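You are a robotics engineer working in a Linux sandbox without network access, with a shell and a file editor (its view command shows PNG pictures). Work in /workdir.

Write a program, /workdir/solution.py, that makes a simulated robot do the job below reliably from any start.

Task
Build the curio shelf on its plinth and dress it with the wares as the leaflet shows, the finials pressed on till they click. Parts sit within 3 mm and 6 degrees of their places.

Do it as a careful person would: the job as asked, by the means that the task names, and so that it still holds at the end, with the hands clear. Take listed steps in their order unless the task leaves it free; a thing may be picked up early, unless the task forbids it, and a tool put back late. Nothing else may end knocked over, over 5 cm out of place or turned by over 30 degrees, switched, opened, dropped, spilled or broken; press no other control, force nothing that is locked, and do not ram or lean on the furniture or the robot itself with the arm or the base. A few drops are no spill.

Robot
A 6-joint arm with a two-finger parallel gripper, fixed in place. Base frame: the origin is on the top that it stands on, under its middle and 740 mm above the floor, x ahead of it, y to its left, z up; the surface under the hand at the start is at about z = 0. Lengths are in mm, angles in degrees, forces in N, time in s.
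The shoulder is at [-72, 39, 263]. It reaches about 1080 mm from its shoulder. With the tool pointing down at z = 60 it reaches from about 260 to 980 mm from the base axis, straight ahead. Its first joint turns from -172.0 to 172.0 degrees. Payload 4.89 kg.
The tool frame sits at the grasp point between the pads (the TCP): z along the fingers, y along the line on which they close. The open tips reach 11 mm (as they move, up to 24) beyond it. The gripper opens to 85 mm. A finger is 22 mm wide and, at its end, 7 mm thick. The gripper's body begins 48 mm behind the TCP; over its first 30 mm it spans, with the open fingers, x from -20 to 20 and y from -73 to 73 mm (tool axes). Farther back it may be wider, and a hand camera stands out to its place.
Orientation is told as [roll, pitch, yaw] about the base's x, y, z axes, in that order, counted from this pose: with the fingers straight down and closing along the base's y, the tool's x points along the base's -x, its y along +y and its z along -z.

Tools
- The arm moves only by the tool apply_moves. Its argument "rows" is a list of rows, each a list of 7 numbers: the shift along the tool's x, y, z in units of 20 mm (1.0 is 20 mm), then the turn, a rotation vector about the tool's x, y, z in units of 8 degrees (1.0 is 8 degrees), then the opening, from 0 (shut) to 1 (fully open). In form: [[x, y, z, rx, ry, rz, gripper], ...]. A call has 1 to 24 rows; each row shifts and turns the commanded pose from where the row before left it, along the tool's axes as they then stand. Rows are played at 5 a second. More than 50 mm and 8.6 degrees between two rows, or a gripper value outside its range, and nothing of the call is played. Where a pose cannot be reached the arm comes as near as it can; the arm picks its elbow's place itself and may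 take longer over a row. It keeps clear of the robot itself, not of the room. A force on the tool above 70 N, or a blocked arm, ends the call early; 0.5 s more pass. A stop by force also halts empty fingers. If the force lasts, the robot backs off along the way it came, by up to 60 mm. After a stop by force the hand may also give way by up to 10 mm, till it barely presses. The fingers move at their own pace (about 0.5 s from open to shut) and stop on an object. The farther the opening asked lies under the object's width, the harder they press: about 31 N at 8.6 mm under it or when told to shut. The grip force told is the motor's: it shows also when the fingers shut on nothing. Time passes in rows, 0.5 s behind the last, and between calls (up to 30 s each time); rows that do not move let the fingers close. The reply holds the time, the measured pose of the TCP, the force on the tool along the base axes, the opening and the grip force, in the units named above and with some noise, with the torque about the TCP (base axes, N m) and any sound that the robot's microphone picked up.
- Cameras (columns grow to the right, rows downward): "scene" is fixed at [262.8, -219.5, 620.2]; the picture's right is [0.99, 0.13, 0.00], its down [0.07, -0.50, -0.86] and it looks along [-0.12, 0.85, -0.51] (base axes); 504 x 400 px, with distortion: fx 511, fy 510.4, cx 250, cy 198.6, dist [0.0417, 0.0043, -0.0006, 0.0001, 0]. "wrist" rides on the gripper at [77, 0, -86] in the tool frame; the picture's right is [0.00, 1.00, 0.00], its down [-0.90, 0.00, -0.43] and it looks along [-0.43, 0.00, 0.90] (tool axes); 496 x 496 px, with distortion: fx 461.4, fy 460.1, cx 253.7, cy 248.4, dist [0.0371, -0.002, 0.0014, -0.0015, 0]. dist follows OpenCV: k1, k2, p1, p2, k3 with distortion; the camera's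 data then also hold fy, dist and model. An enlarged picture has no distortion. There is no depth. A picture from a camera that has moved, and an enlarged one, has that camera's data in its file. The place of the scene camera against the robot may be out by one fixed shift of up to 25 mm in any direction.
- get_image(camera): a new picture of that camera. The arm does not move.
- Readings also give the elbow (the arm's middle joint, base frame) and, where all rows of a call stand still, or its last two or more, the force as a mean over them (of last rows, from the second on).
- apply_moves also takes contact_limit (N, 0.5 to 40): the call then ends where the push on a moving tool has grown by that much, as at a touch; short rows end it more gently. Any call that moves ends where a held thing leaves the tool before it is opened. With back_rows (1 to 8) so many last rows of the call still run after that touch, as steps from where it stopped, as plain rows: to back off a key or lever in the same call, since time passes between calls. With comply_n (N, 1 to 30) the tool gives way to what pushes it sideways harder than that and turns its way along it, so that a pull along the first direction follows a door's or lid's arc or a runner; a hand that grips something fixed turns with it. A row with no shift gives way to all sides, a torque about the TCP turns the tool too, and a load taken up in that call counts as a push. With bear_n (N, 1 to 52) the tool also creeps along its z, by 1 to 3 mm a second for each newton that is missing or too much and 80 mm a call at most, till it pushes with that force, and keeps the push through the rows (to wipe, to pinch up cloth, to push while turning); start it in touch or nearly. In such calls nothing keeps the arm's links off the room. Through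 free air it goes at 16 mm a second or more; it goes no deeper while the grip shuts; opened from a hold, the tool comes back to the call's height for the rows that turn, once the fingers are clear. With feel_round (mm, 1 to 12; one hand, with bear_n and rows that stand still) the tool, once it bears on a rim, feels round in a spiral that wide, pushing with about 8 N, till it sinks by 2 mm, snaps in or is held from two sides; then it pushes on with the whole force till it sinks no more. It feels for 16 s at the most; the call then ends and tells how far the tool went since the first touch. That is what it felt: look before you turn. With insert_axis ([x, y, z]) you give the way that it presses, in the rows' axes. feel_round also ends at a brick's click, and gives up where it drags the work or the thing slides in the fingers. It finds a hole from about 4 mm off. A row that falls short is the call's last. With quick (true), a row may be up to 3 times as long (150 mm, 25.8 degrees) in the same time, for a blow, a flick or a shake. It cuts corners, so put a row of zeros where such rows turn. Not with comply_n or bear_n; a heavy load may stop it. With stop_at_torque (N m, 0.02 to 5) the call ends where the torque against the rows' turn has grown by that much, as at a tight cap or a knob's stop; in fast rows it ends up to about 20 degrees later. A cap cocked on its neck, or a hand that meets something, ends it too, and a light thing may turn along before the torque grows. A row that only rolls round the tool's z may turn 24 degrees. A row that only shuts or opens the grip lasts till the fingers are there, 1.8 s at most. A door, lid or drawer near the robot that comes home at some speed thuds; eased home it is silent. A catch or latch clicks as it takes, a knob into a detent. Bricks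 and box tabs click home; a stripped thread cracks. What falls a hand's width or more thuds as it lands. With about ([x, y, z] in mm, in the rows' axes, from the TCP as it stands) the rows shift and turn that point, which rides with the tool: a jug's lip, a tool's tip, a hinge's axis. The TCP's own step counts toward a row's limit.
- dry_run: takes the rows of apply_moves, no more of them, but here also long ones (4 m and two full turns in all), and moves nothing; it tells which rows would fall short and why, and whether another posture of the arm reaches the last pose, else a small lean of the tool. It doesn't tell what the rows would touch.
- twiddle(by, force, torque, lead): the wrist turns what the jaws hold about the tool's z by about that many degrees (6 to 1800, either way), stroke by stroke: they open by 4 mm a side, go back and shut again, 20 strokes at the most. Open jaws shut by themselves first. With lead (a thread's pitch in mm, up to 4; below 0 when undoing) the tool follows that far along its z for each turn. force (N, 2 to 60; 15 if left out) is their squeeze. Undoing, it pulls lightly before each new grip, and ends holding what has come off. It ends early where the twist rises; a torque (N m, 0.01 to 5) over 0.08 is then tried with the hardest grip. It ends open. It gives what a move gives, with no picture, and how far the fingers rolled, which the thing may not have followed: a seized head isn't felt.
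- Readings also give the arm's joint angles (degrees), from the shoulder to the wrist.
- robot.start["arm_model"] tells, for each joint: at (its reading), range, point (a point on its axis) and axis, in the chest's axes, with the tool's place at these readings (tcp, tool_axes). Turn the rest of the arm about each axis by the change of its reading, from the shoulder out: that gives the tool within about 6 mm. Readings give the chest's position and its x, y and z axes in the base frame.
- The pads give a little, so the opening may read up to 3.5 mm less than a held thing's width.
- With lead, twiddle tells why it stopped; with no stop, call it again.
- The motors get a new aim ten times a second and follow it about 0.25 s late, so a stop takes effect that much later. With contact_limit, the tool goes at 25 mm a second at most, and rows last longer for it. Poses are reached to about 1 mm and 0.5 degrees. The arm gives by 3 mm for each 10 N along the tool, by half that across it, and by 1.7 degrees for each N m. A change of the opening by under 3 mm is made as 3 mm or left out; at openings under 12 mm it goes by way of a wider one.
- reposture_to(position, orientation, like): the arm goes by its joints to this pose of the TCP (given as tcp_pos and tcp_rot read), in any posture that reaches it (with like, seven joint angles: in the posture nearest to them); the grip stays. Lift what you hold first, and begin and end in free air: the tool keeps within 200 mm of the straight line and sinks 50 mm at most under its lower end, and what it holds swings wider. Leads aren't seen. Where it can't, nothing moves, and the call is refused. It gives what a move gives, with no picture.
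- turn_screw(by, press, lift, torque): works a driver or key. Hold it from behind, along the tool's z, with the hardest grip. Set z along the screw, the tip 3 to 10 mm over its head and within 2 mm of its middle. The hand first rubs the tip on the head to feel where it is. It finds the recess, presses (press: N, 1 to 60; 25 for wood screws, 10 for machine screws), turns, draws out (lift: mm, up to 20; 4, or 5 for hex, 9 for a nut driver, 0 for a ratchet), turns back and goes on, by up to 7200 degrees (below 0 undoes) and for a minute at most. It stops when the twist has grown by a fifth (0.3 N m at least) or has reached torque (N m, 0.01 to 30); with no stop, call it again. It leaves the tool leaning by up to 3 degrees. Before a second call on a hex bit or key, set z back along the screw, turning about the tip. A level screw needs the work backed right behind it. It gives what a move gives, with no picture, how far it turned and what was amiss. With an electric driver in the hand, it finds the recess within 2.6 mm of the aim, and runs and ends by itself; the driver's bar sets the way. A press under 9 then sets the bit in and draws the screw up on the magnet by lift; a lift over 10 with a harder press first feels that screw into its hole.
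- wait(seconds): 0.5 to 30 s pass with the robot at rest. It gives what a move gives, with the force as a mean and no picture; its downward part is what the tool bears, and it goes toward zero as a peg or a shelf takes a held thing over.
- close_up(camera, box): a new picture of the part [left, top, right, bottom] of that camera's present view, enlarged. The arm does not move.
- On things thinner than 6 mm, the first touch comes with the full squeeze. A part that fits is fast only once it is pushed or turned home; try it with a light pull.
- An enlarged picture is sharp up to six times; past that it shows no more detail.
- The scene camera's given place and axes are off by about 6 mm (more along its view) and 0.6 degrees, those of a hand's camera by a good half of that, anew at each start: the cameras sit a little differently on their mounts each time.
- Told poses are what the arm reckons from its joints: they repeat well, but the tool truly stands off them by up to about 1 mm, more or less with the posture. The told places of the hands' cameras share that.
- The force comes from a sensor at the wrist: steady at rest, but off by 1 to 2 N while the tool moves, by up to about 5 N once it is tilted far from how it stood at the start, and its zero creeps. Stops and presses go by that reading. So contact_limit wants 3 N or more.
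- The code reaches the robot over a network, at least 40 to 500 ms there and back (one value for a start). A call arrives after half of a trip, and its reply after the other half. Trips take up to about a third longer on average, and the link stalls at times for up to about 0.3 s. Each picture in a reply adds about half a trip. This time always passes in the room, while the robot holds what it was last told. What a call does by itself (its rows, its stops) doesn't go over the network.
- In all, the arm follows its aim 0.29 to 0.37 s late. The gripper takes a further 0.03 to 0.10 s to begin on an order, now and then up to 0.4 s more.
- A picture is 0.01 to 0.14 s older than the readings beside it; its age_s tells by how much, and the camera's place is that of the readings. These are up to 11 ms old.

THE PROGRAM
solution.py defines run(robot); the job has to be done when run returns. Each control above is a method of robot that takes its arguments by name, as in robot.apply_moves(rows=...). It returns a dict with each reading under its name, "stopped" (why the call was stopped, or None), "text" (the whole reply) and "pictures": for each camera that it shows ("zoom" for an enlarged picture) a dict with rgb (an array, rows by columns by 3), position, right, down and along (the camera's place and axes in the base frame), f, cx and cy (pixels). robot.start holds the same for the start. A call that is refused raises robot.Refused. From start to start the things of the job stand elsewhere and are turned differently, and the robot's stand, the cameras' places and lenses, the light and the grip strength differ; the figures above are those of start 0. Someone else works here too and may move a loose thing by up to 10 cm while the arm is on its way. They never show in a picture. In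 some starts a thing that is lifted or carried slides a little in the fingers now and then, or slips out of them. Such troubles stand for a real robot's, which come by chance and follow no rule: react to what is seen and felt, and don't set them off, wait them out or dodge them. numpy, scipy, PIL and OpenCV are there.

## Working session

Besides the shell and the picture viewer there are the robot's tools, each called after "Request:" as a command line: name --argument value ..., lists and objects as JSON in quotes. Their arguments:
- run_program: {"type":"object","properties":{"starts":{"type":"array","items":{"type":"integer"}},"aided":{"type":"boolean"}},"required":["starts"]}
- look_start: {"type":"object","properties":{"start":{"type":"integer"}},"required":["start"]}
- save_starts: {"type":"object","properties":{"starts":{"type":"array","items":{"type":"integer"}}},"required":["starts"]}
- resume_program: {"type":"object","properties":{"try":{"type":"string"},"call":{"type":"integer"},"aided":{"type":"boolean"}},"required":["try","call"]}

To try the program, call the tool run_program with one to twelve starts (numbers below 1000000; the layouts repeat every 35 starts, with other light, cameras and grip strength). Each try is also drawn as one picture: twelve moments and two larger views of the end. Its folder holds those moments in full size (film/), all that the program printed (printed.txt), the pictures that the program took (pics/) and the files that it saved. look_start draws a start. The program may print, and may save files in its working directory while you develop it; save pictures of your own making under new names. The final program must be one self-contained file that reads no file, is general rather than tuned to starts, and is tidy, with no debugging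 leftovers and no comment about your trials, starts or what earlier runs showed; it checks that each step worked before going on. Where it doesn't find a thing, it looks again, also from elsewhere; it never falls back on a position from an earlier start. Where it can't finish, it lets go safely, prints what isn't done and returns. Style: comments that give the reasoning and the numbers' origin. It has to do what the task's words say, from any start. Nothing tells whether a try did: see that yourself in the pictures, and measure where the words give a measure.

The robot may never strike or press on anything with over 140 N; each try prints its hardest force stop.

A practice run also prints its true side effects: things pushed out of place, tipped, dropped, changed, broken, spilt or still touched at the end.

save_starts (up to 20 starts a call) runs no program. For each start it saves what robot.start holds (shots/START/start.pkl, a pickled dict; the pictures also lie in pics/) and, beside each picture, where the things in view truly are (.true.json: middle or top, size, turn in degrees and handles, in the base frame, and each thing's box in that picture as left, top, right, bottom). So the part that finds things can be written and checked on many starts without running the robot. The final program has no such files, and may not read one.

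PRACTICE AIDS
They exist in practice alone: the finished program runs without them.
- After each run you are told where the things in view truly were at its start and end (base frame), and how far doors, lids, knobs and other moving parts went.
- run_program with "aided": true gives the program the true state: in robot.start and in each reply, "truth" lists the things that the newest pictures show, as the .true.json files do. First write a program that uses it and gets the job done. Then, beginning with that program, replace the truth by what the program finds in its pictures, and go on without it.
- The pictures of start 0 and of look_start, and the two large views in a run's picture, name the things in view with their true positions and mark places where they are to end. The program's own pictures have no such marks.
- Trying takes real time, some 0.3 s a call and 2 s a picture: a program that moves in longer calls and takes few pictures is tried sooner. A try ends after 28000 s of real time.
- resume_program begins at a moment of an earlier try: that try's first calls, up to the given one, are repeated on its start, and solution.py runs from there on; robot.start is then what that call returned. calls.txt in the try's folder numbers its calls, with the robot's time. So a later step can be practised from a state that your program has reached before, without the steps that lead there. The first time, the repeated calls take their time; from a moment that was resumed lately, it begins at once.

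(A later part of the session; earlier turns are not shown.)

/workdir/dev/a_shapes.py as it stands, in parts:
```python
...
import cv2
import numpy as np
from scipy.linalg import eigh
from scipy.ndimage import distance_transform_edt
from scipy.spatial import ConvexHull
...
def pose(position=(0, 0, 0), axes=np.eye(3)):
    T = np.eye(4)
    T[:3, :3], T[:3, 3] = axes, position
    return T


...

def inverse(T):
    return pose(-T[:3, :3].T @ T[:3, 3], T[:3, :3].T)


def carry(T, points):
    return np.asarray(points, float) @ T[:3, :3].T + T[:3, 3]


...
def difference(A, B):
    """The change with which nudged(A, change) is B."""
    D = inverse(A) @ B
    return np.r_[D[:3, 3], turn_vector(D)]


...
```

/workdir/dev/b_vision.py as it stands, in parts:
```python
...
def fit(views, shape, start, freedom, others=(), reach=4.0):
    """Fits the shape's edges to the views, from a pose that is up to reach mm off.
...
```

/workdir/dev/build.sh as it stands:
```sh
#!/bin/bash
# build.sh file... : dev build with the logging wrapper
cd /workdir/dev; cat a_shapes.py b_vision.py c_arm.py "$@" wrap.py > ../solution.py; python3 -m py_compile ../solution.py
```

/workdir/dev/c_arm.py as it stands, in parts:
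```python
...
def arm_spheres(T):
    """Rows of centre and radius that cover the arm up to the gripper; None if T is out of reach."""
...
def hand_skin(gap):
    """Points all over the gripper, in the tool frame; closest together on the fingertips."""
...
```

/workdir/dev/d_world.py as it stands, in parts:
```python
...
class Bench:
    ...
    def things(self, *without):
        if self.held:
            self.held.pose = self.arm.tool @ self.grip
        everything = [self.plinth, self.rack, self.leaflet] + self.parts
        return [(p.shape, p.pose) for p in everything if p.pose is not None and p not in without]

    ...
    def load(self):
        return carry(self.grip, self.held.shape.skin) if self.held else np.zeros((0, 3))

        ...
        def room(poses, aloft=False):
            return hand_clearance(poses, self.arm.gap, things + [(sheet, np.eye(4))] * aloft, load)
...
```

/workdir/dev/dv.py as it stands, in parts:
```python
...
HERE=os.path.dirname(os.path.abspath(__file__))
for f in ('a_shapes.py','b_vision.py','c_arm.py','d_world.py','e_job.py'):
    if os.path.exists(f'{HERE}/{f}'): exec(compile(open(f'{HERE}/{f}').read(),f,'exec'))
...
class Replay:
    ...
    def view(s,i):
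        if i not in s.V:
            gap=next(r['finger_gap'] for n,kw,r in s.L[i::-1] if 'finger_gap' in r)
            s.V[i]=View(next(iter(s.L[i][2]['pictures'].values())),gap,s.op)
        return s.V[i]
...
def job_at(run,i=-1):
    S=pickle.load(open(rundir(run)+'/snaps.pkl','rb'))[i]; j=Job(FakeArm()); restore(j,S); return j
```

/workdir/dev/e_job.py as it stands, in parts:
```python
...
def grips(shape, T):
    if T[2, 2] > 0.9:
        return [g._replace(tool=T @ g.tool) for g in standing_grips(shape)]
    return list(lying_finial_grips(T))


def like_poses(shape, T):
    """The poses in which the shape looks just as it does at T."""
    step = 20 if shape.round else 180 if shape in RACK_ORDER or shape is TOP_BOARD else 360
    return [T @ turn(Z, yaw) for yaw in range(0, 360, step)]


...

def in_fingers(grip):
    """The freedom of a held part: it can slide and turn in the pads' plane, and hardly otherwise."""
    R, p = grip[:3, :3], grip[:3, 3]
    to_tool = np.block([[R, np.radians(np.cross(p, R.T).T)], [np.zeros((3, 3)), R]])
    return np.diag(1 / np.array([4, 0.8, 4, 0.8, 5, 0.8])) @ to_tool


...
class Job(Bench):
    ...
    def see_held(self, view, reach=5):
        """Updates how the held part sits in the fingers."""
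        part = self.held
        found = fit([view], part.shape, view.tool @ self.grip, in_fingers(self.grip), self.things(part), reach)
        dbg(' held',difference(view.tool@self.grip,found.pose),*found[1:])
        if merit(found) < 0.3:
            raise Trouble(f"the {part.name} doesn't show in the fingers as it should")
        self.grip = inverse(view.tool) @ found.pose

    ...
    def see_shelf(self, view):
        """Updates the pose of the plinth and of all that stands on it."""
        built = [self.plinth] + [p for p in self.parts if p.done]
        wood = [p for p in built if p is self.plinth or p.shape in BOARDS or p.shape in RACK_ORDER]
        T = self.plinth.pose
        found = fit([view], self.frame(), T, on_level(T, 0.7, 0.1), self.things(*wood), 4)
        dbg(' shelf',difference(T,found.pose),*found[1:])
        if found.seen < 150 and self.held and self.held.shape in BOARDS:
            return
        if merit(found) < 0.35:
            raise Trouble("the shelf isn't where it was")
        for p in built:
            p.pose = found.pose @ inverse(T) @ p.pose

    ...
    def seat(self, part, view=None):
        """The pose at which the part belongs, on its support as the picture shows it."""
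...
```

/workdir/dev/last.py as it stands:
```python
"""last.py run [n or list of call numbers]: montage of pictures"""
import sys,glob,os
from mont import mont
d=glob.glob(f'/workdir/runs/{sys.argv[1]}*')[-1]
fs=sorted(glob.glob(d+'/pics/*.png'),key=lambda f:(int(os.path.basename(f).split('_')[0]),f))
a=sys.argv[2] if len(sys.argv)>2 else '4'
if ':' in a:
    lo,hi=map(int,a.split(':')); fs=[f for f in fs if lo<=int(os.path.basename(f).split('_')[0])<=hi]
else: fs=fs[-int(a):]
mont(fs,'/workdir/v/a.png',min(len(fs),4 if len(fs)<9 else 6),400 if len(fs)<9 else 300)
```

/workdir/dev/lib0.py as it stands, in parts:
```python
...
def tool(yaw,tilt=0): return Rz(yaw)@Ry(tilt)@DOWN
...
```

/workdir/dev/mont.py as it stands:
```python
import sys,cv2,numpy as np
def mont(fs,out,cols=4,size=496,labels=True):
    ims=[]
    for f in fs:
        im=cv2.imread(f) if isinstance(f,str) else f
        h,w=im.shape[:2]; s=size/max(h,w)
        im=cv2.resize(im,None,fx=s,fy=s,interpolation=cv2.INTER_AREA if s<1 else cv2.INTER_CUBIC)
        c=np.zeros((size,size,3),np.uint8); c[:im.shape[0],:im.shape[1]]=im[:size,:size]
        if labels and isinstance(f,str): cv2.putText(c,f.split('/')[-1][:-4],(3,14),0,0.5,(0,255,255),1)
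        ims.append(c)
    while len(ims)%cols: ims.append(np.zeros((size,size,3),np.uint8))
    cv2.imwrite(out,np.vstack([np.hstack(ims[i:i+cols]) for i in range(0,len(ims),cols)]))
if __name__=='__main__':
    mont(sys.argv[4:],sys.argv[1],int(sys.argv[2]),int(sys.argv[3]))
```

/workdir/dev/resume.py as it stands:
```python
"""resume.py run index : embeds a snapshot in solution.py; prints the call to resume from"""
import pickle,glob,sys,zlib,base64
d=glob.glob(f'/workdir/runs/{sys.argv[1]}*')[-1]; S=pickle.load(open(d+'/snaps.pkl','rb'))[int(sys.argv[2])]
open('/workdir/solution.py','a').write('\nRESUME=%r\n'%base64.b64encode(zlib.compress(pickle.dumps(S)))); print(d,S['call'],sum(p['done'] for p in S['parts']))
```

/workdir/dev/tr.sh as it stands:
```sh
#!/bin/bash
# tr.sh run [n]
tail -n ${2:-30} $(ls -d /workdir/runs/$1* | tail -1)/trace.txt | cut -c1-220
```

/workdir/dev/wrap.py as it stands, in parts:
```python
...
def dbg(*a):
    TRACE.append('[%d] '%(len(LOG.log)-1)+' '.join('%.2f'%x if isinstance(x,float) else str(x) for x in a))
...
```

View /workdir/v/a.png

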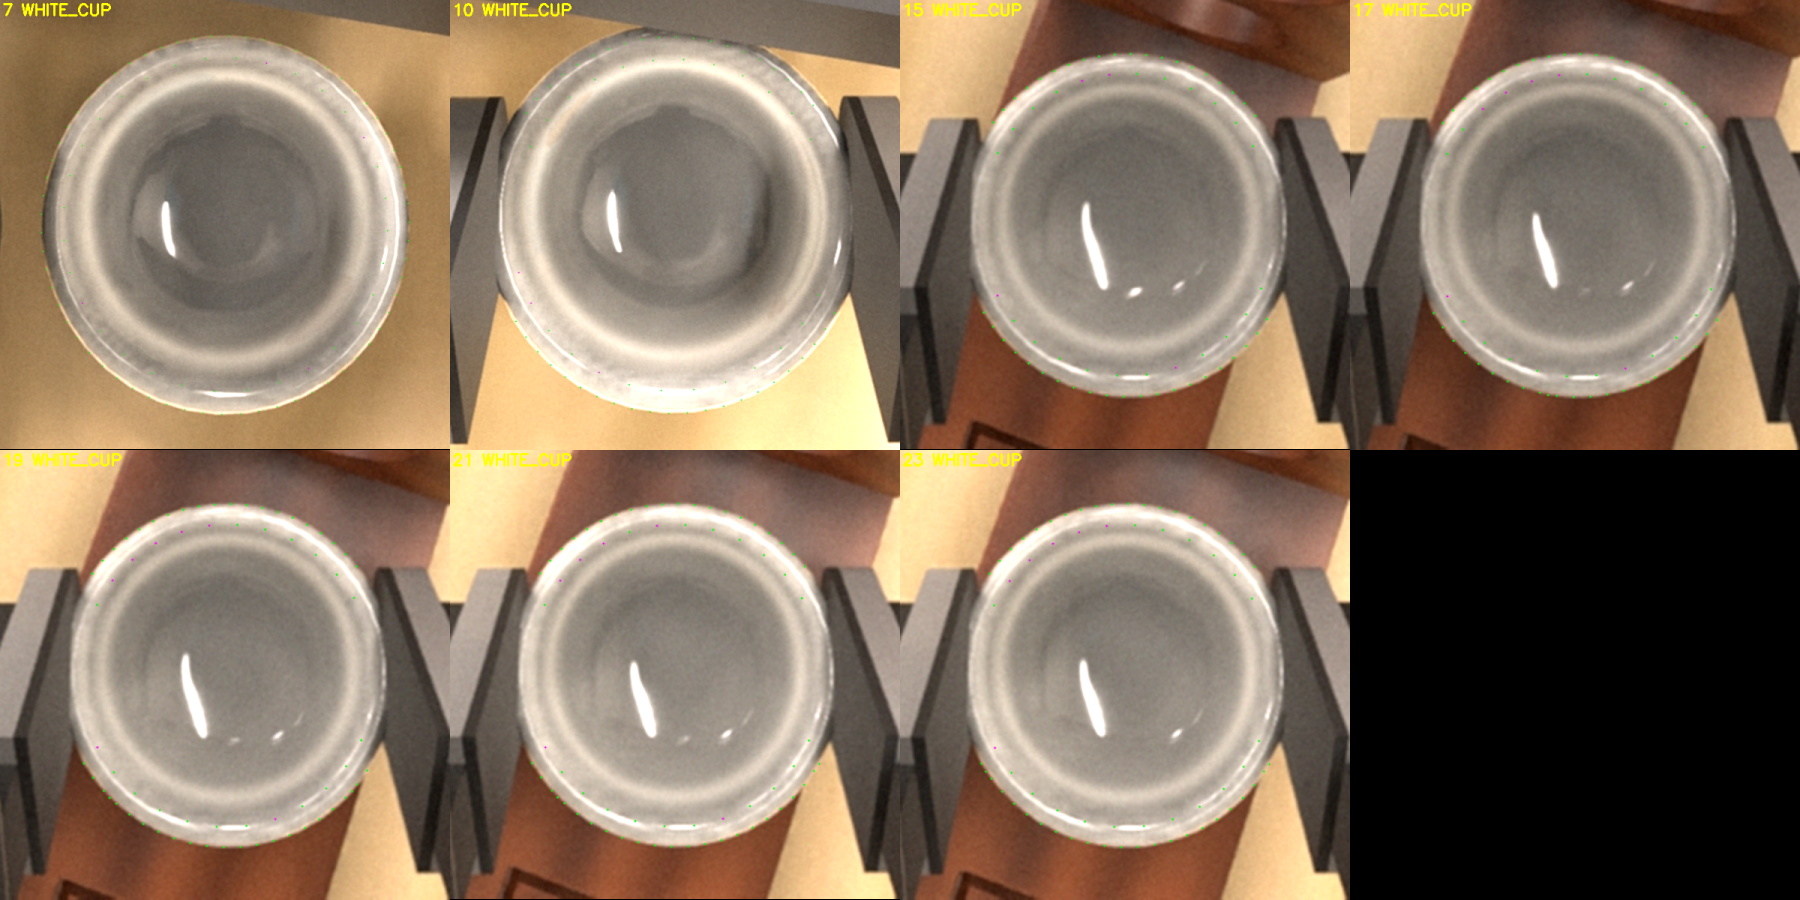

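```bash
cd /workdir/dev; python3 - <<'EOF'
s=open('a_shapes.py').read()
s=s.replace('''def inverse(T):
    return pose(-T[:3, :3].T @ T[:3, 3], T[:3, :3].T)


''','')
s=s.replace("import numpy as np\n","import numpy as np\nfrom numpy.linalg import inv as inverse\n")
open('a_shapes.py','w').write(s)
s=open('e_job.py').read()
s=s.replace('''        found = fit([view], part.shape, view.tool @ self.grip, in_fingers(self.grip), self.things(part), reach)
''','''        found, slid = (fit([view], part.shape, view.tool @ self.grip, in_fingers(self.grip, k), self.things(part), r)
                       for k, r in ((0.2, 2), (1, 6)))
        dbg(' loose',difference(view.tool@self.grip,slid.pose),*slid[1:])
        if slid.support > found.support + 0.1:
            found = slid
''')
s=s.replace('def in_fingers(grip):','def in_fingers(grip, k):').replace('np.array([4, 0.8, 4, 0.8, 5, 0.8])','np.array([4*k, 0.8, 4*k, 0.8, 5*k, 0.8])')
open('e_job.py','w').write(s)
EOF
./build.sh d_world.py e_job.py; python3 resume.py 022 2
```

```text
/workdir/runs/022_start27 37 7
```

Request:
resume_program --try "022_start27" --call 176 --aided true

```text
start 27: the program ran to its end; ended at 515 s after 125 calls; force stops 0; side effects: none; picture: runs/025_start27/film.png
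truly, at the start (base frame, mm): shelf plinth middle [262.0, -525.0, 11.0], turned -99.0 degrees; medium upright middle [385.0, -234.0, 48.0], turned -90.0 degrees; medium upright middle [385.0, -298.0, 48.0], turned -90.0 degrees; tallest upright middle [385.0, -170.0, 73.0], turned -90.0 degrees; short upright middle [385.0, -330.0, 38.0], turned -90.0 degrees; tall upright middle [385.0, -202.0, 63.0], turned -90.0 degrees; short upright middle [385.0, -266.0, 38.0], turned -90.0 degrees; long shelf board middle [268.0, -797.0, 5.0], turned -117.0 degrees; short shelf board middle [397.0, -766.0, 5.0], turned -75.0 degrees; top shelf board middle [420.0, -492.0, 9.0], turned 81.0 degrees; show cup middle [262.0, -281.0, 14.0], turned -155.0 degrees; bud vase middle [176.0, -310.0, 40.0], turned -88.0 degrees; show teapot middle [117.0, -515.0, 25.0], turned 141.0 degrees; show teapot lid middle [70.0, -665.0, 14.0], turned 131.0 degrees; brass finial middle [166.0, -728.0, 8.0], turned -130.0 degrees; brass finial middle [31.0, -476.0, 8.0], turned 16.0 degrees
truly, at the end (base frame, mm): shelf plinth middle [262.0, -525.0, 11.0], turned -99.0 degrees; medium upright middle [281.0, -406.0, 52.0], turned -99.0 degrees; medium upright middle [262.0, -525.0, 52.0], turned -99.0 degrees; tallest upright middle [242.0, -644.0, 77.0], turned -99.0 degrees; short upright middle [253.0, -576.0, 162.0], turned -99.0 degrees; tall upright middle [277.0, -434.0, 137.0], turned -100.0 degrees; short upright middle [257.0, -548.0, 112.0], turned -99.0 degrees; long shelf board middle [269.0, -477.0, 87.0], turned -99.0 degrees; short shelf board middle [250.0, -597.0, 137.0], turned -99.0 degrees; top shelf board middle [264.0, -505.0, 191.0], turned 80.0 degrees; show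 cup middle [272.0, -466.0, 33.0], turned 40.0 degrees; show cup middle [269.0, -478.0, 104.0], turned 25.0 degrees; show cup middle [248.0, -612.0, 153.0], turned -176.0 degrees; bud vase middle [251.0, -587.0, 59.0], turned 52.0 degrees; show teapot middle [117.0, -515.0, 25.0], turned 141.0 degrees; show teapot lid middle [70.0, -665.0, 14.0], turned 131.0 degrees
File "solution.py", line 1555, in run | job.build() | File "solution.py", line 1549, in build | self.place(part, goal) | File "solution.py", line 1504, in place | seat = self.seat(part, view) | File "solution.py", line 1440, in seat | self.see_shelf(view) | File "solution.py", line 1423, in see_shelf | raise Trouble("the shelf isn't where it was") | <run_path>.Trouble: the shelf isn't where it was | 
calls 126 real 101 cpu 16
```

```bash
cd /workdir/dev; ./tr.sh 025 200 | grep -v -e loose -e 'at grip' -e gap | tail -75 | cut -c1-130; python3 last.py 025 8
```

```text
[44]  support [-0.11 -0.03  0.01  0.   -0.    0.21] 0.64 1.0 274.77
[44]  placed [ 0.78 -0.85 -1.31  0.18 -0.45 -0.18] 0.88 1.0 253.12
[44] == short board 0.00 [ 0. 90. -1.]
[47]  refit [ 0.01  0.15 -0.32 -0.02 -0.05  0.02] 0.91 0.95760864 732.05
[50]  refit [ 0.01  0.03  0.27 -0.03 -0.03  0.  ] 0.92 0.96247166 628.03
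[53]  held [ 0.26  1.09  0.57  0.16 -0.1  -0.22] 0.96 0.9591395 569.62
[56]  held [-0.04  0.04  0.06 -0.02  0.1   0.  ] 0.99 0.9710145 569.37
[56]  shelf [-0.02 -0.21  0.03  0.03 -0.   -0.19] 0.82 1.0 494.81
[58]  held [ 0.03 -0.05  0.01 -0.13 -0.02 -0.01] 0.96 0.9847257 569.34
[58]  shelf [-0.33  0.42  0.1   0.    0.   -0.07] 0.79 1.0 220.28
[58]  miss [  0.43  -0.04 -11.49  -0.02  -0.23  -0.37] lag [ 0.15  0.04  0.01 -0.08  0.03 -0.08]
[60]  held [-0.01 -0.    0.04 -0.09 -0.04  0.  ] 0.95 0.9926415 569.36
[60]  shelf [ 0.11 -0.36  0.18  0.02 -0.    0.1 ] 1.00 1.0 178.09
[60]  miss [ 0.39 -0.6   1.1   0.11 -0.15  0.21] lag [-0.07  0.27  0.24  0.01  0.07  0.04]
[61] stop stopped in row 12: the force on the tool changed by as much as was asked; the commanded po [ 249.44 -594.13  152.65] [0.
[61]  down -0.03 [-0.95  0.12  0.03  0.04 -0.21  0.09] [0.1 0.  0.8] []
[64]  shelf [-0.05  0.11  0.14  0.01 -0.   -0.04] 0.89 1.0 214.78
[64]  placed [ 0.6  -0.29 -0.78 -0.14  0.09 -0.12] 0.95 0.9799769 730.48
[64] == upper short upright 0 [ 0. 90. 28.]
[67]  refit [-0.68 -0.17 -0.6  -0.03  0.03 -0.22] 0.95 1.0 310.59
[70]  refit [ 0.56  0.15 -0.31  0.   -0.01 -0.39] 0.94 0.95374835 321.14
[73]  held [ 0.5   0.09  0.27 -0.14 -0.29  0.02] 0.90 0.9440559 284.45
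[76]  held [-0.   -0.07  0.19  0.03  0.28  0.05] 0.87 1.0 284.49
[76]  shelf [ 0.4   0.13 -0.27  0.03  0.04 -0.03] 0.91 0.97984403 724.41
[76]  support [-0.32  0.19  0.04 -0.   -0.01  0.07] 0.99 0.99918 381.33
[76]  miss [  1.42   2.04 -13.11  -0.06  -0.16   0.07] lag [ 0.47 -0.86 -0.65 -0.02 -0.1  -0.  ]
[78]  held [-0.   -0.05 -0.07  0.11  0.03  0.04] 0.83 0.9984943 284.60
[78]  shelf [ 0.01 -0.18 -0.4   0.02  0.05 -0.08] 0.94 1.0 788.07
[78]  support [-0.04  0.06  0.37 -0.   -0.07  0.06] 0.97 1.0 439.54
[78]  miss [ 1.2   0.45  0.16 -0.16 -0.22  0.02] lag [ 0.37 -0.16 -0.18 -0.02  0.07 -0.01]
[80]  held [ 0.04 -0.01 -0.1   0.04  0.08  0.05] 0.88 0.9984187 284.54
[80]  shelf [-0.13  0.35  0.29  0.02  0.02  0.04] 0.96 0.9830233 787.55
[80]  support [-0.06 -0.02  0.12 -0.   -0.05 -0.01] 0.97 1.0 442.12
[80]  miss [ 0.4   1.24  1.43 -0.19 -0.32 -0.02] lag [ 0.09 -0.5   0.3  -0.07  0.1  -0.03]
[82]  held [ 0.15  0.02 -0.1   0.11 -0.06  0.18] 0.86 0.9984187 284.61
[82]  shelf [ 0.22 -0.17 -0.24  0.02  0.02  0.04] 0.92 0.9806954 748.64
[82]  support [-0.02  0.03  0.01  0.   -0.03 -0.06] 0.98 1.0 406.28
[82]  miss [ 0.06 -0.07  0.44  0.11  0.05  0.29] lag [-0.11  0.1  -0.01  0.12 -0.05  0.21]
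[83] stop stopped in row 12: the force on the tool changed by as much as was asked; the commanded po [ 252.94 -573.43  176.05] [-0
[83]  down 0.47 [-0.67  0.07 -0.48 -0.06 -0.15  0.22] [-0.6  0.3  1.4] []
[86]  shelf [-0.2   0.11  0.48 -0.02 -0.   -0.04] 0.89 0.9993984 900.40
[86]  support [-0.04  0.04  0.05 -0.   -0.02 -0.03] 0.95 1.0 567.74
[86]  placed [ 0.6  -0.07 -0.66  0.02 -0.46 -0.14] 0.90 1.0 311.12
[86] == blue cup 0 [-0. 90.  4.]
[89]  refit [ 0.18  0.26  0.19 -0.   -0.01 -0.06] 0.96 0.9727835 309.10
[92]  refit [-0.09  0.22  0.07 -0.02 -0.01  1.78] 0.99 0.78972614 306.07
[95]  held [ 0.37 -0.75  0.36 -0.68 -0.04 -0.01] 0.93 0.8167249 228.24
[99]  held [-0.11  0.23 -0.03  0.44  0.06  0.01] 0.86 0.77451545 216.13
[99]  shelf [ 0.08 -0.02 -0.47 -0.01  0.04 -0.1 ] 0.93 1.0 564.48
[99]  support [-0.1  -0.02  0.04 -0.    0.01  0.07] 0.97 1.0 281.48
[99]  miss [  0.64  -0.5  -11.58  -0.67   0.3    0.06] lag [-0.1  -0.27  0.14 -0.17  0.08  0.05]
[101]  held [-0.14 -0.04 -0.04  0.07  0.17  0.  ] 0.85 0.74645966 159.26
[101]  shelf [0.01 0.33 0.38 0.01 0.   0.01] 0.95 1.0 565.41
[101]  support [-0.06  0.05  0.19  0.   -0.01  0.08] 0.99 0.9713792 281.57
[101]  miss [ 0.61 -0.49  1.25 -0.33 -0.16  0.05] lag [ 0.22 -0.09  0.21  0.03  0.08  0.02]
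[102] stop stopped in row 8: the force on the tool changed by as much as was asked; the commanded pos [ 247.04 -610.33  173.55] [-
[102]  down -0.21 [-0.68  0.    0.21 -0.18 -0.13  0.03] [-0.2 -0.1  0.9] []
[105]  shelf [-0.1  -0.49 -0.15 -0.01  0.    0.  ] 0.96 1.0 699.42
[105]  support [ 0.07 -0.05 -0.09  0.    0.   -0.07] 0.97 0.99911296 421.81
[105]  placed [-0.41  0.36  1.09  0.54  0.26 79.72] 0.80 0.9097087 275.46
[105] == top board 0.00 [ 0. 90. 33.]
[108]  refit [-0.01 -0.04  0.16  0.01  0.02 -0.  ] 0.86 0.97110736 718.48
[111]  refit [-0.09  0.02 -0.11  0.02  0.05 -0.03] 0.98 0.978022 436.01
[114]  held [-0.38 -0.32  0.43 -0.02 -0.03  0.06] 0.94 0.96703297 379.93
[117]  held [ 0.15 -0.09  0.12 -0.02  0.22  0.08] 0.97 0.978022 380.04
[117]  shelf [ 0.15 -0.49 -0.   -0.01 -0.01  0.16] 0.95 1.0 276.97
[119]  held [-0.2   0.07 -0.13  0.19 -0.16 -0.09] 0.94 0.98932695 379.99
[119]  shelf [ 0.  0.  0.  0.  0. -0.] 0.00 0.00 0.00
[119]  miss [ -0.5    0.48 -11.51   0.22  -0.23   0.24] lag [ 0.22  0.01  0.   -0.17 -0.14 -0.  ]
[121]  held [ 0.07 -0.    0.04  0.15  0.02  0.  ] 0.97 0.9824902 379.90
[121]  shelf [ 0.  0.  0.  0.  0. -0.] 0.00 0.00 0.00
[121]  miss [ 0.02 -0.36  0.62 -0.26  0.09  0.25] lag [-0.29  0.    0.    0.06  0.04  0.08]
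[122] stop stopped in row 12: the force on the tool changed by as much as was asked; the commanded po [ 264.14 -502.73  203.15] [-
[122]  down 0.42 [-0.57  0.18 -0.43  0.38 -0.15  0.16] [-0.4 -0.3  0.4] []
[125]  shelf [ 0.  0.  0.  0.  0. -0.] 0.00 0.00 0.00
```

View /workdir/v/a.png

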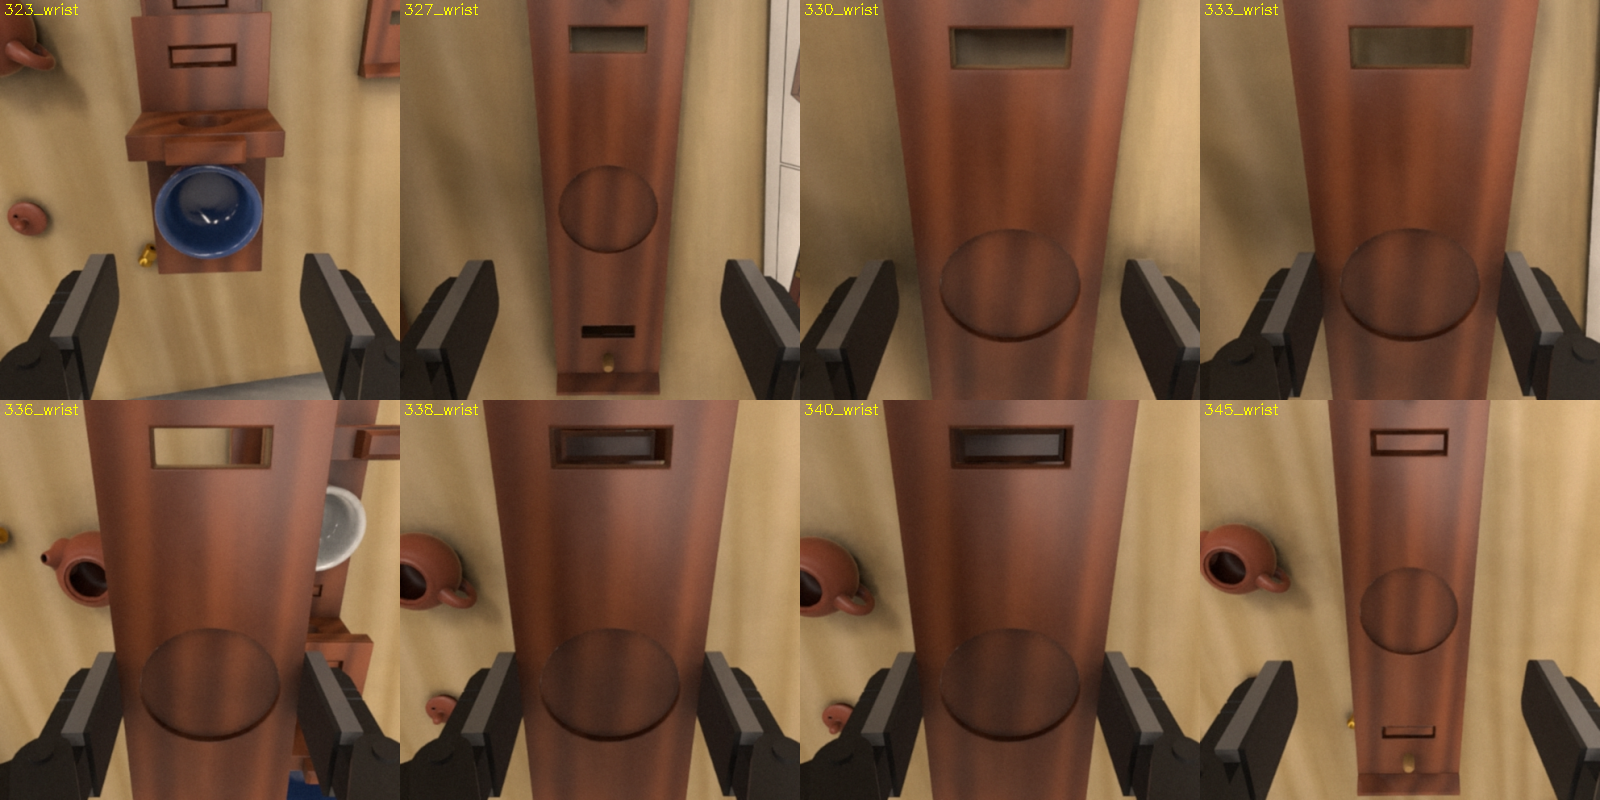

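```bash
cd /workdir/dev; sed -i 's/if found.seen < 150 and self.held and self.held.shape in BOARDS:/if found.seen < 150:/' e_job.py; python3 - <<'EOF'
import pickle
S=pickle.load(open('/workdir/runs/025_start27/snaps.pkl','rb'))
print([(s['call'],sum(p['done'] for p in s['parts'])) for s in S])
S[-1]['parts'][12]['done']=True
pickle.dump(S,open('/workdir/runs/025_start27/snaps.pkl','wb'))
EOF
tail -2 ../runs/025_start27/calls.txt; ./build.sh d_world.py e_job.py; python3 resume.py 025 -1
```

```text
[(1, 7), (25, 8), (44, 9), (64, 10), (86, 11), (105, 12), (125, 12)]
300 514.7 s apply_moves
301 514.8 s get_image
/workdir/runs/025_start27 125 13
```

Request:
resume_program --try "025_start27" --call 301 --aided true

```text
start 27: the program ran to its end; ended at 515 s after 1 calls; force stops 0; side effects: none; picture: runs/026_start27/film.png
truly, at the start (base frame, mm): shelf plinth middle [262.0, -525.0, 11.0], turned -99.0 degrees; medium upright middle [385.0, -234.0, 48.0], turned -90.0 degrees; medium upright middle [385.0, -298.0, 48.0], turned -90.0 degrees; tallest upright middle [385.0, -170.0, 73.0], turned -90.0 degrees; short upright middle [385.0, -330.0, 38.0], turned -90.0 degrees; tall upright middle [385.0, -202.0, 63.0], turned -90.0 degrees; short upright middle [385.0, -266.0, 38.0], turned -90.0 degrees; long shelf board middle [268.0, -797.0, 5.0], turned -117.0 degrees; short shelf board middle [397.0, -766.0, 5.0], turned -75.0 degrees; top shelf board middle [420.0, -492.0, 9.0], turned 81.0 degrees; show cup middle [262.0, -281.0, 14.0], turned -155.0 degrees; bud vase middle [176.0, -310.0, 40.0], turned -88.0 degrees; show teapot middle [117.0, -515.0, 25.0], turned 141.0 degrees; show teapot lid middle [70.0, -665.0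, 14.0], turned 131.0 degrees; brass finial middle [166.0, -728.0, 8.0], turned -130.0 degrees; brass finial middle [31.0, -476.0, 8.0], turned 16.0 degrees
truly, at the end (base frame, mm): shelf plinth middle [262.0, -525.0, 11.0], turned -99.0 degrees; medium upright middle [281.0, -406.0, 52.0], turned -99.0 degrees; medium upright middle [262.0, -525.0, 52.0], turned -99.0 degrees; tallest upright middle [242.0, -644.0, 77.0], turned -99.0 degrees; short upright middle [253.0, -576.0, 162.0], turned -99.0 degrees; tall upright middle [277.0, -434.0, 137.0], turned -100.0 degrees; short upright middle [257.0, -548.0, 112.0], turned -99.0 degrees; long shelf board middle [269.0, -477.0, 87.0], turned -99.0 degrees; short shelf board middle [250.0, -597.0, 137.0], turned -99.0 degrees; top shelf board middle [264.0, -505.0, 191.0], turned 80.0 degrees; show cup middle [272.0, -466.0, 33.0], turned 40.0 degrees; show cup middle [269.0, -478.0, 104.0], turned 25.0 degrees; show cup middle [248.0, -612.0, 153.0], turned -176.0 degrees; bud vase middle [251.0, -587.0, 59.0], turned 52.0 degrees; show teapot middle [117.0, -515.0, 25.0], turned 141.0 degrees; show teapot lid middle [70.0, -665.0, 14.0], turned 131.0 degrees
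File "solution.py", line 1555, in run | job.build() | File "solution.py", line 1539, in build | raise Trouble(f"no grip for the {part.name}") | <run_path>.Trouble: no grip for the left finial | 
calls 2 real 1 cpu 1
```

```bash
cd /workdir/dev; cat > t23.py <<'EOF'
from dv import *
j=job_at('025',-1)
for p in j.parts[13:15]:
    print(p.name,p.pose, j.seat(p))
    for g in grips(p.shape,p.pose):
        rs=[j.room(p,g._replace(tool=G@inverse(p.pose)@g.tool),G) for G in like_poses(p.shape,j.seat(p))]
        gap=31
        print(g.cost,carry(g.tool, hand_skin(gap))[:,2].min().round(1),arm_spheres(g.tool) is not None,round(j.room(p,g,p.pose),1),np.round(rs,1))
EOF
python3 t23.py
```

```text
left finial [[   0.     -0.28    0.96   19.69]
 [   0.      0.96    0.28 -476.38]
 [  -1.      0.      0.      7.75]
 [   0.      0.      0.      1.  ]] [[   0.17   -0.99    0.01  248.83]
 [   0.99    0.17   -0.   -594.29]
 [   0.      0.01    1.    192.72]
 [   0.      0.      0.      1.  ]]
0 1.4 True -59.6 [-inf -inf -2.4 -2.6 -2.6 -1.7 -2.7 -0.4 -0.4 -0.4 -0.4 -0.4 -2.7 -1.7 -2.6 -2.6 -2.4 -2.8]
3 -15.6 True -inf [-1.  -1.8 -2.4 -1.9 -2.3 -1.6 -2.6 -0.4 -0.4 -0.4 -inf -0.4 -2.6 -1.6 -2.3 -1.9 -2.4 -1.8]
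4 1.5 True -31.3 [-inf -inf -2.3 -2.5 -2.4 -1.3 -2.3 -0.5 -0.5 -0.5 -0.5 -0.5 -inf -inf -2.4 -2.5 -2.3 -2. ]
7 1.5 True -31.3 [-0.5 -2.7 -2.1 -2.3 -2.6 -1.4 -2.9 -0.5 -0.5 -0.5 -inf -0.5 -inf -inf -2.6 -2.3 -2.1 -2.7]
12 1.6 True -2.8 [-inf -inf -inf -1.8 -2.7 -1.9 -2.6 -0.6 -0.6 -4.3 -0.6 -0.6 -inf -inf -inf -1.8 -2.5 -2.6]
15 1.6 True -2.8 [-inf -inf -inf -2.3 -2.6 -inf -2.1 -0.6 -0.6 -0.6 -inf -0.6 -inf -inf -inf -2.3 -2.5 -2.4]
20 1.7 True 4.8 [ -inf  -inf  -inf  -inf  -2.4  -2.5  -2.1  -0.7 -27.2  -4.9  -2.7  -inf  -inf  -inf  -inf  -1.9  -2.5  -inf]
23 1.7 True 4.8 [ -inf  -inf  -inf  -inf  -inf  -inf  -inf  -0.7 -27.2  -inf  -inf  -inf  -inf  -inf  -inf  -1.9  -2.   -2.5]
40 1.8 False -inf [ -inf  -inf  -inf  -inf  -inf  -inf  -inf  -inf  -inf -53.  -33.   -4.7  -inf  -inf  -inf  -inf  -inf  -inf]
43 1.8 False -inf [-inf -inf -inf -inf -inf -inf -inf -inf -inf -inf -inf -inf -inf -inf -2.9 -2.5 -2.6 -inf]
right finial [[  -0.      0.77   -0.64  173.5 ]
 [  -0.     -0.64   -0.77 -716.72]
 [  -1.     -0.      0.      7.46]
 [   0.      0.      0.      1.  ]] [[   0.17   -0.99    0.01  279.59]
 [   0.99    0.17   -0.   -412.88]
 [   0.      0.01    1.    192.74]
 [   0.      0.      0.      1.  ]]
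0 1.4 False -inf [-0.4 -inf -inf -2.5 -1.7 -2.6 -2.6 -2.6 -2.6 -1.2 -2.6 -2.6 -2.6 -inf -1.7 -2.5 -0.4 -0.4]
3 -15.6 False -inf [-0.4 -0.4 -0.4 -2.6 -1.7 -2.2 -1.9 -2.2 -2.  -1.2 -inf -2.2 -1.9 -inf -1.7 -2.6 -0.4 -0.4]
4 1.5 True -inf [-inf -inf -inf -2.3 -1.3 -2.5 -2.6 -2.2 -2.  -0.7 -2.  -inf -inf -inf -inf -inf -0.5 -0.5]
7 1.5 True -inf [-0.5 -0.5 -0.5 -3.  -1.4 -2.5 -2.3 -2.2 -2.7 -0.7 -inf -inf -inf -inf -inf -inf -0.5 -0.5]
12 1.6 True 4.5 [-inf -inf -inf -2.5 -1.8 -2.6 -1.8 -2.7 -2.9 -0.9 -inf -inf -inf -inf -inf -inf -0.6 -0.6]
15 1.6 True 4.5 [-0.6 -0.6 -0.6 -2.  -1.9 -inf -inf -2.3 -2.4 -0.6 -inf -inf -inf -inf -inf -inf -0.6 -0.6]
20 1.7 True 24.0 [-inf -inf -inf -inf -2.5 -2.4 -1.8 -2.7 -2.5 -1.7 -inf -inf -inf -inf -inf -inf -0.7 -inf]
23 1.7 True 40.0 [-0.7 -0.7 -0.7 -1.8 -1.6 -inf -inf -2.2 -2.5 -1.9 -inf -inf -inf -inf -inf -inf -0.7 -0.7]
40 1.8 True -4.9 [-inf -inf -inf -inf -inf -inf -inf -inf -inf -inf -inf -inf -inf -inf -inf -inf -inf -inf]
43 1.8 True 7.7 [-53.  -33.   -4.7  -7.3  -inf  -inf  -inf  -inf  -inf  -inf  -inf  -inf  -inf  -inf  -inf  -inf  -4.3 -32.9]
```

```bash
cd /workdir/dev; python3 - <<'EOF'
# when did the vase move, relative to the arm?
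import pickle,glob,numpy as np
for d in sorted(glob.glob('/workdir/runs/0[012]*')):
    try: L=pickle.load(open(d+'/log.pkl','rb'))
    except Exception: continue
    seen={}; tcp=None
    for i,(n,kw,r) in enumerate(L):
        tcp=r.get('tcp_pos',tcp)
        if n not in('get_image','close_up'): continue
        for th in r.get('truth') or []:
            if th['name'] in('bud vase','show teapot','show teapot lid','long shelf board','short shelf board','top shelf board','shelf plinth'):
                c=np.array(th['centre']); o=seen.get(th['name'])
                if o is not None and 8<np.linalg.norm(c-o[1]) and abs(c[2]-o[1][2])<1: print(d[-12:],th['name'],o,'->',i,c,tcp,r.get('t'))
                seen[th['name']]=(i,c,tcp)
EOF
```

```text
Traceback (most recent call last):
  File "<stdin>", line 7, in <module>
ValueError: too many values to unpack (expected 3)
```

```bash
cd /workdir/dev; cat > moved.py <<'EOF'
# when did things move, relative to the arm?
import pickle,glob,sys,numpy as np
for d in sorted(glob.glob('/workdir/runs/'+sys.argv[1]+'*')):
    try: L=pickle.load(open(d+'/log.pkl','rb')); n,kw,r=L[0]
    except Exception: continue
    seen={}; tcp=None
    for i,(n,kw,r) in enumerate(L):
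        tcp=r.get('tcp_pos',tcp)
        if n not in('get_image','close_up'): continue
        for th in r.get('truth') or []:
            if th['name'] in('bud vase','show teapot','show teapot lid','long shelf board','short shelf board','top shelf board','shelf plinth'):
                c=np.array(th['centre']); o=seen.get(th['name'])
                if o is not None and 8<np.linalg.norm(c-o[1]) and abs(c[2]-o[1][2])<1 and abs(c[2]-th['size'][2]/2)<1: print(d[-12:],th['name'],o,'->',i,c,tcp,r.get('t'))
                seen[th['name']]=(i,c,tcp)
EOF
python3 moved.py 0
```

```text
/014_start27 bud vase (45, array([ 176., -310.,   40.]), [93.0, -277.1, 134.7]) -> 47 [ 104. -341.   40.] [248.9, -299.2, 139.1] None
```

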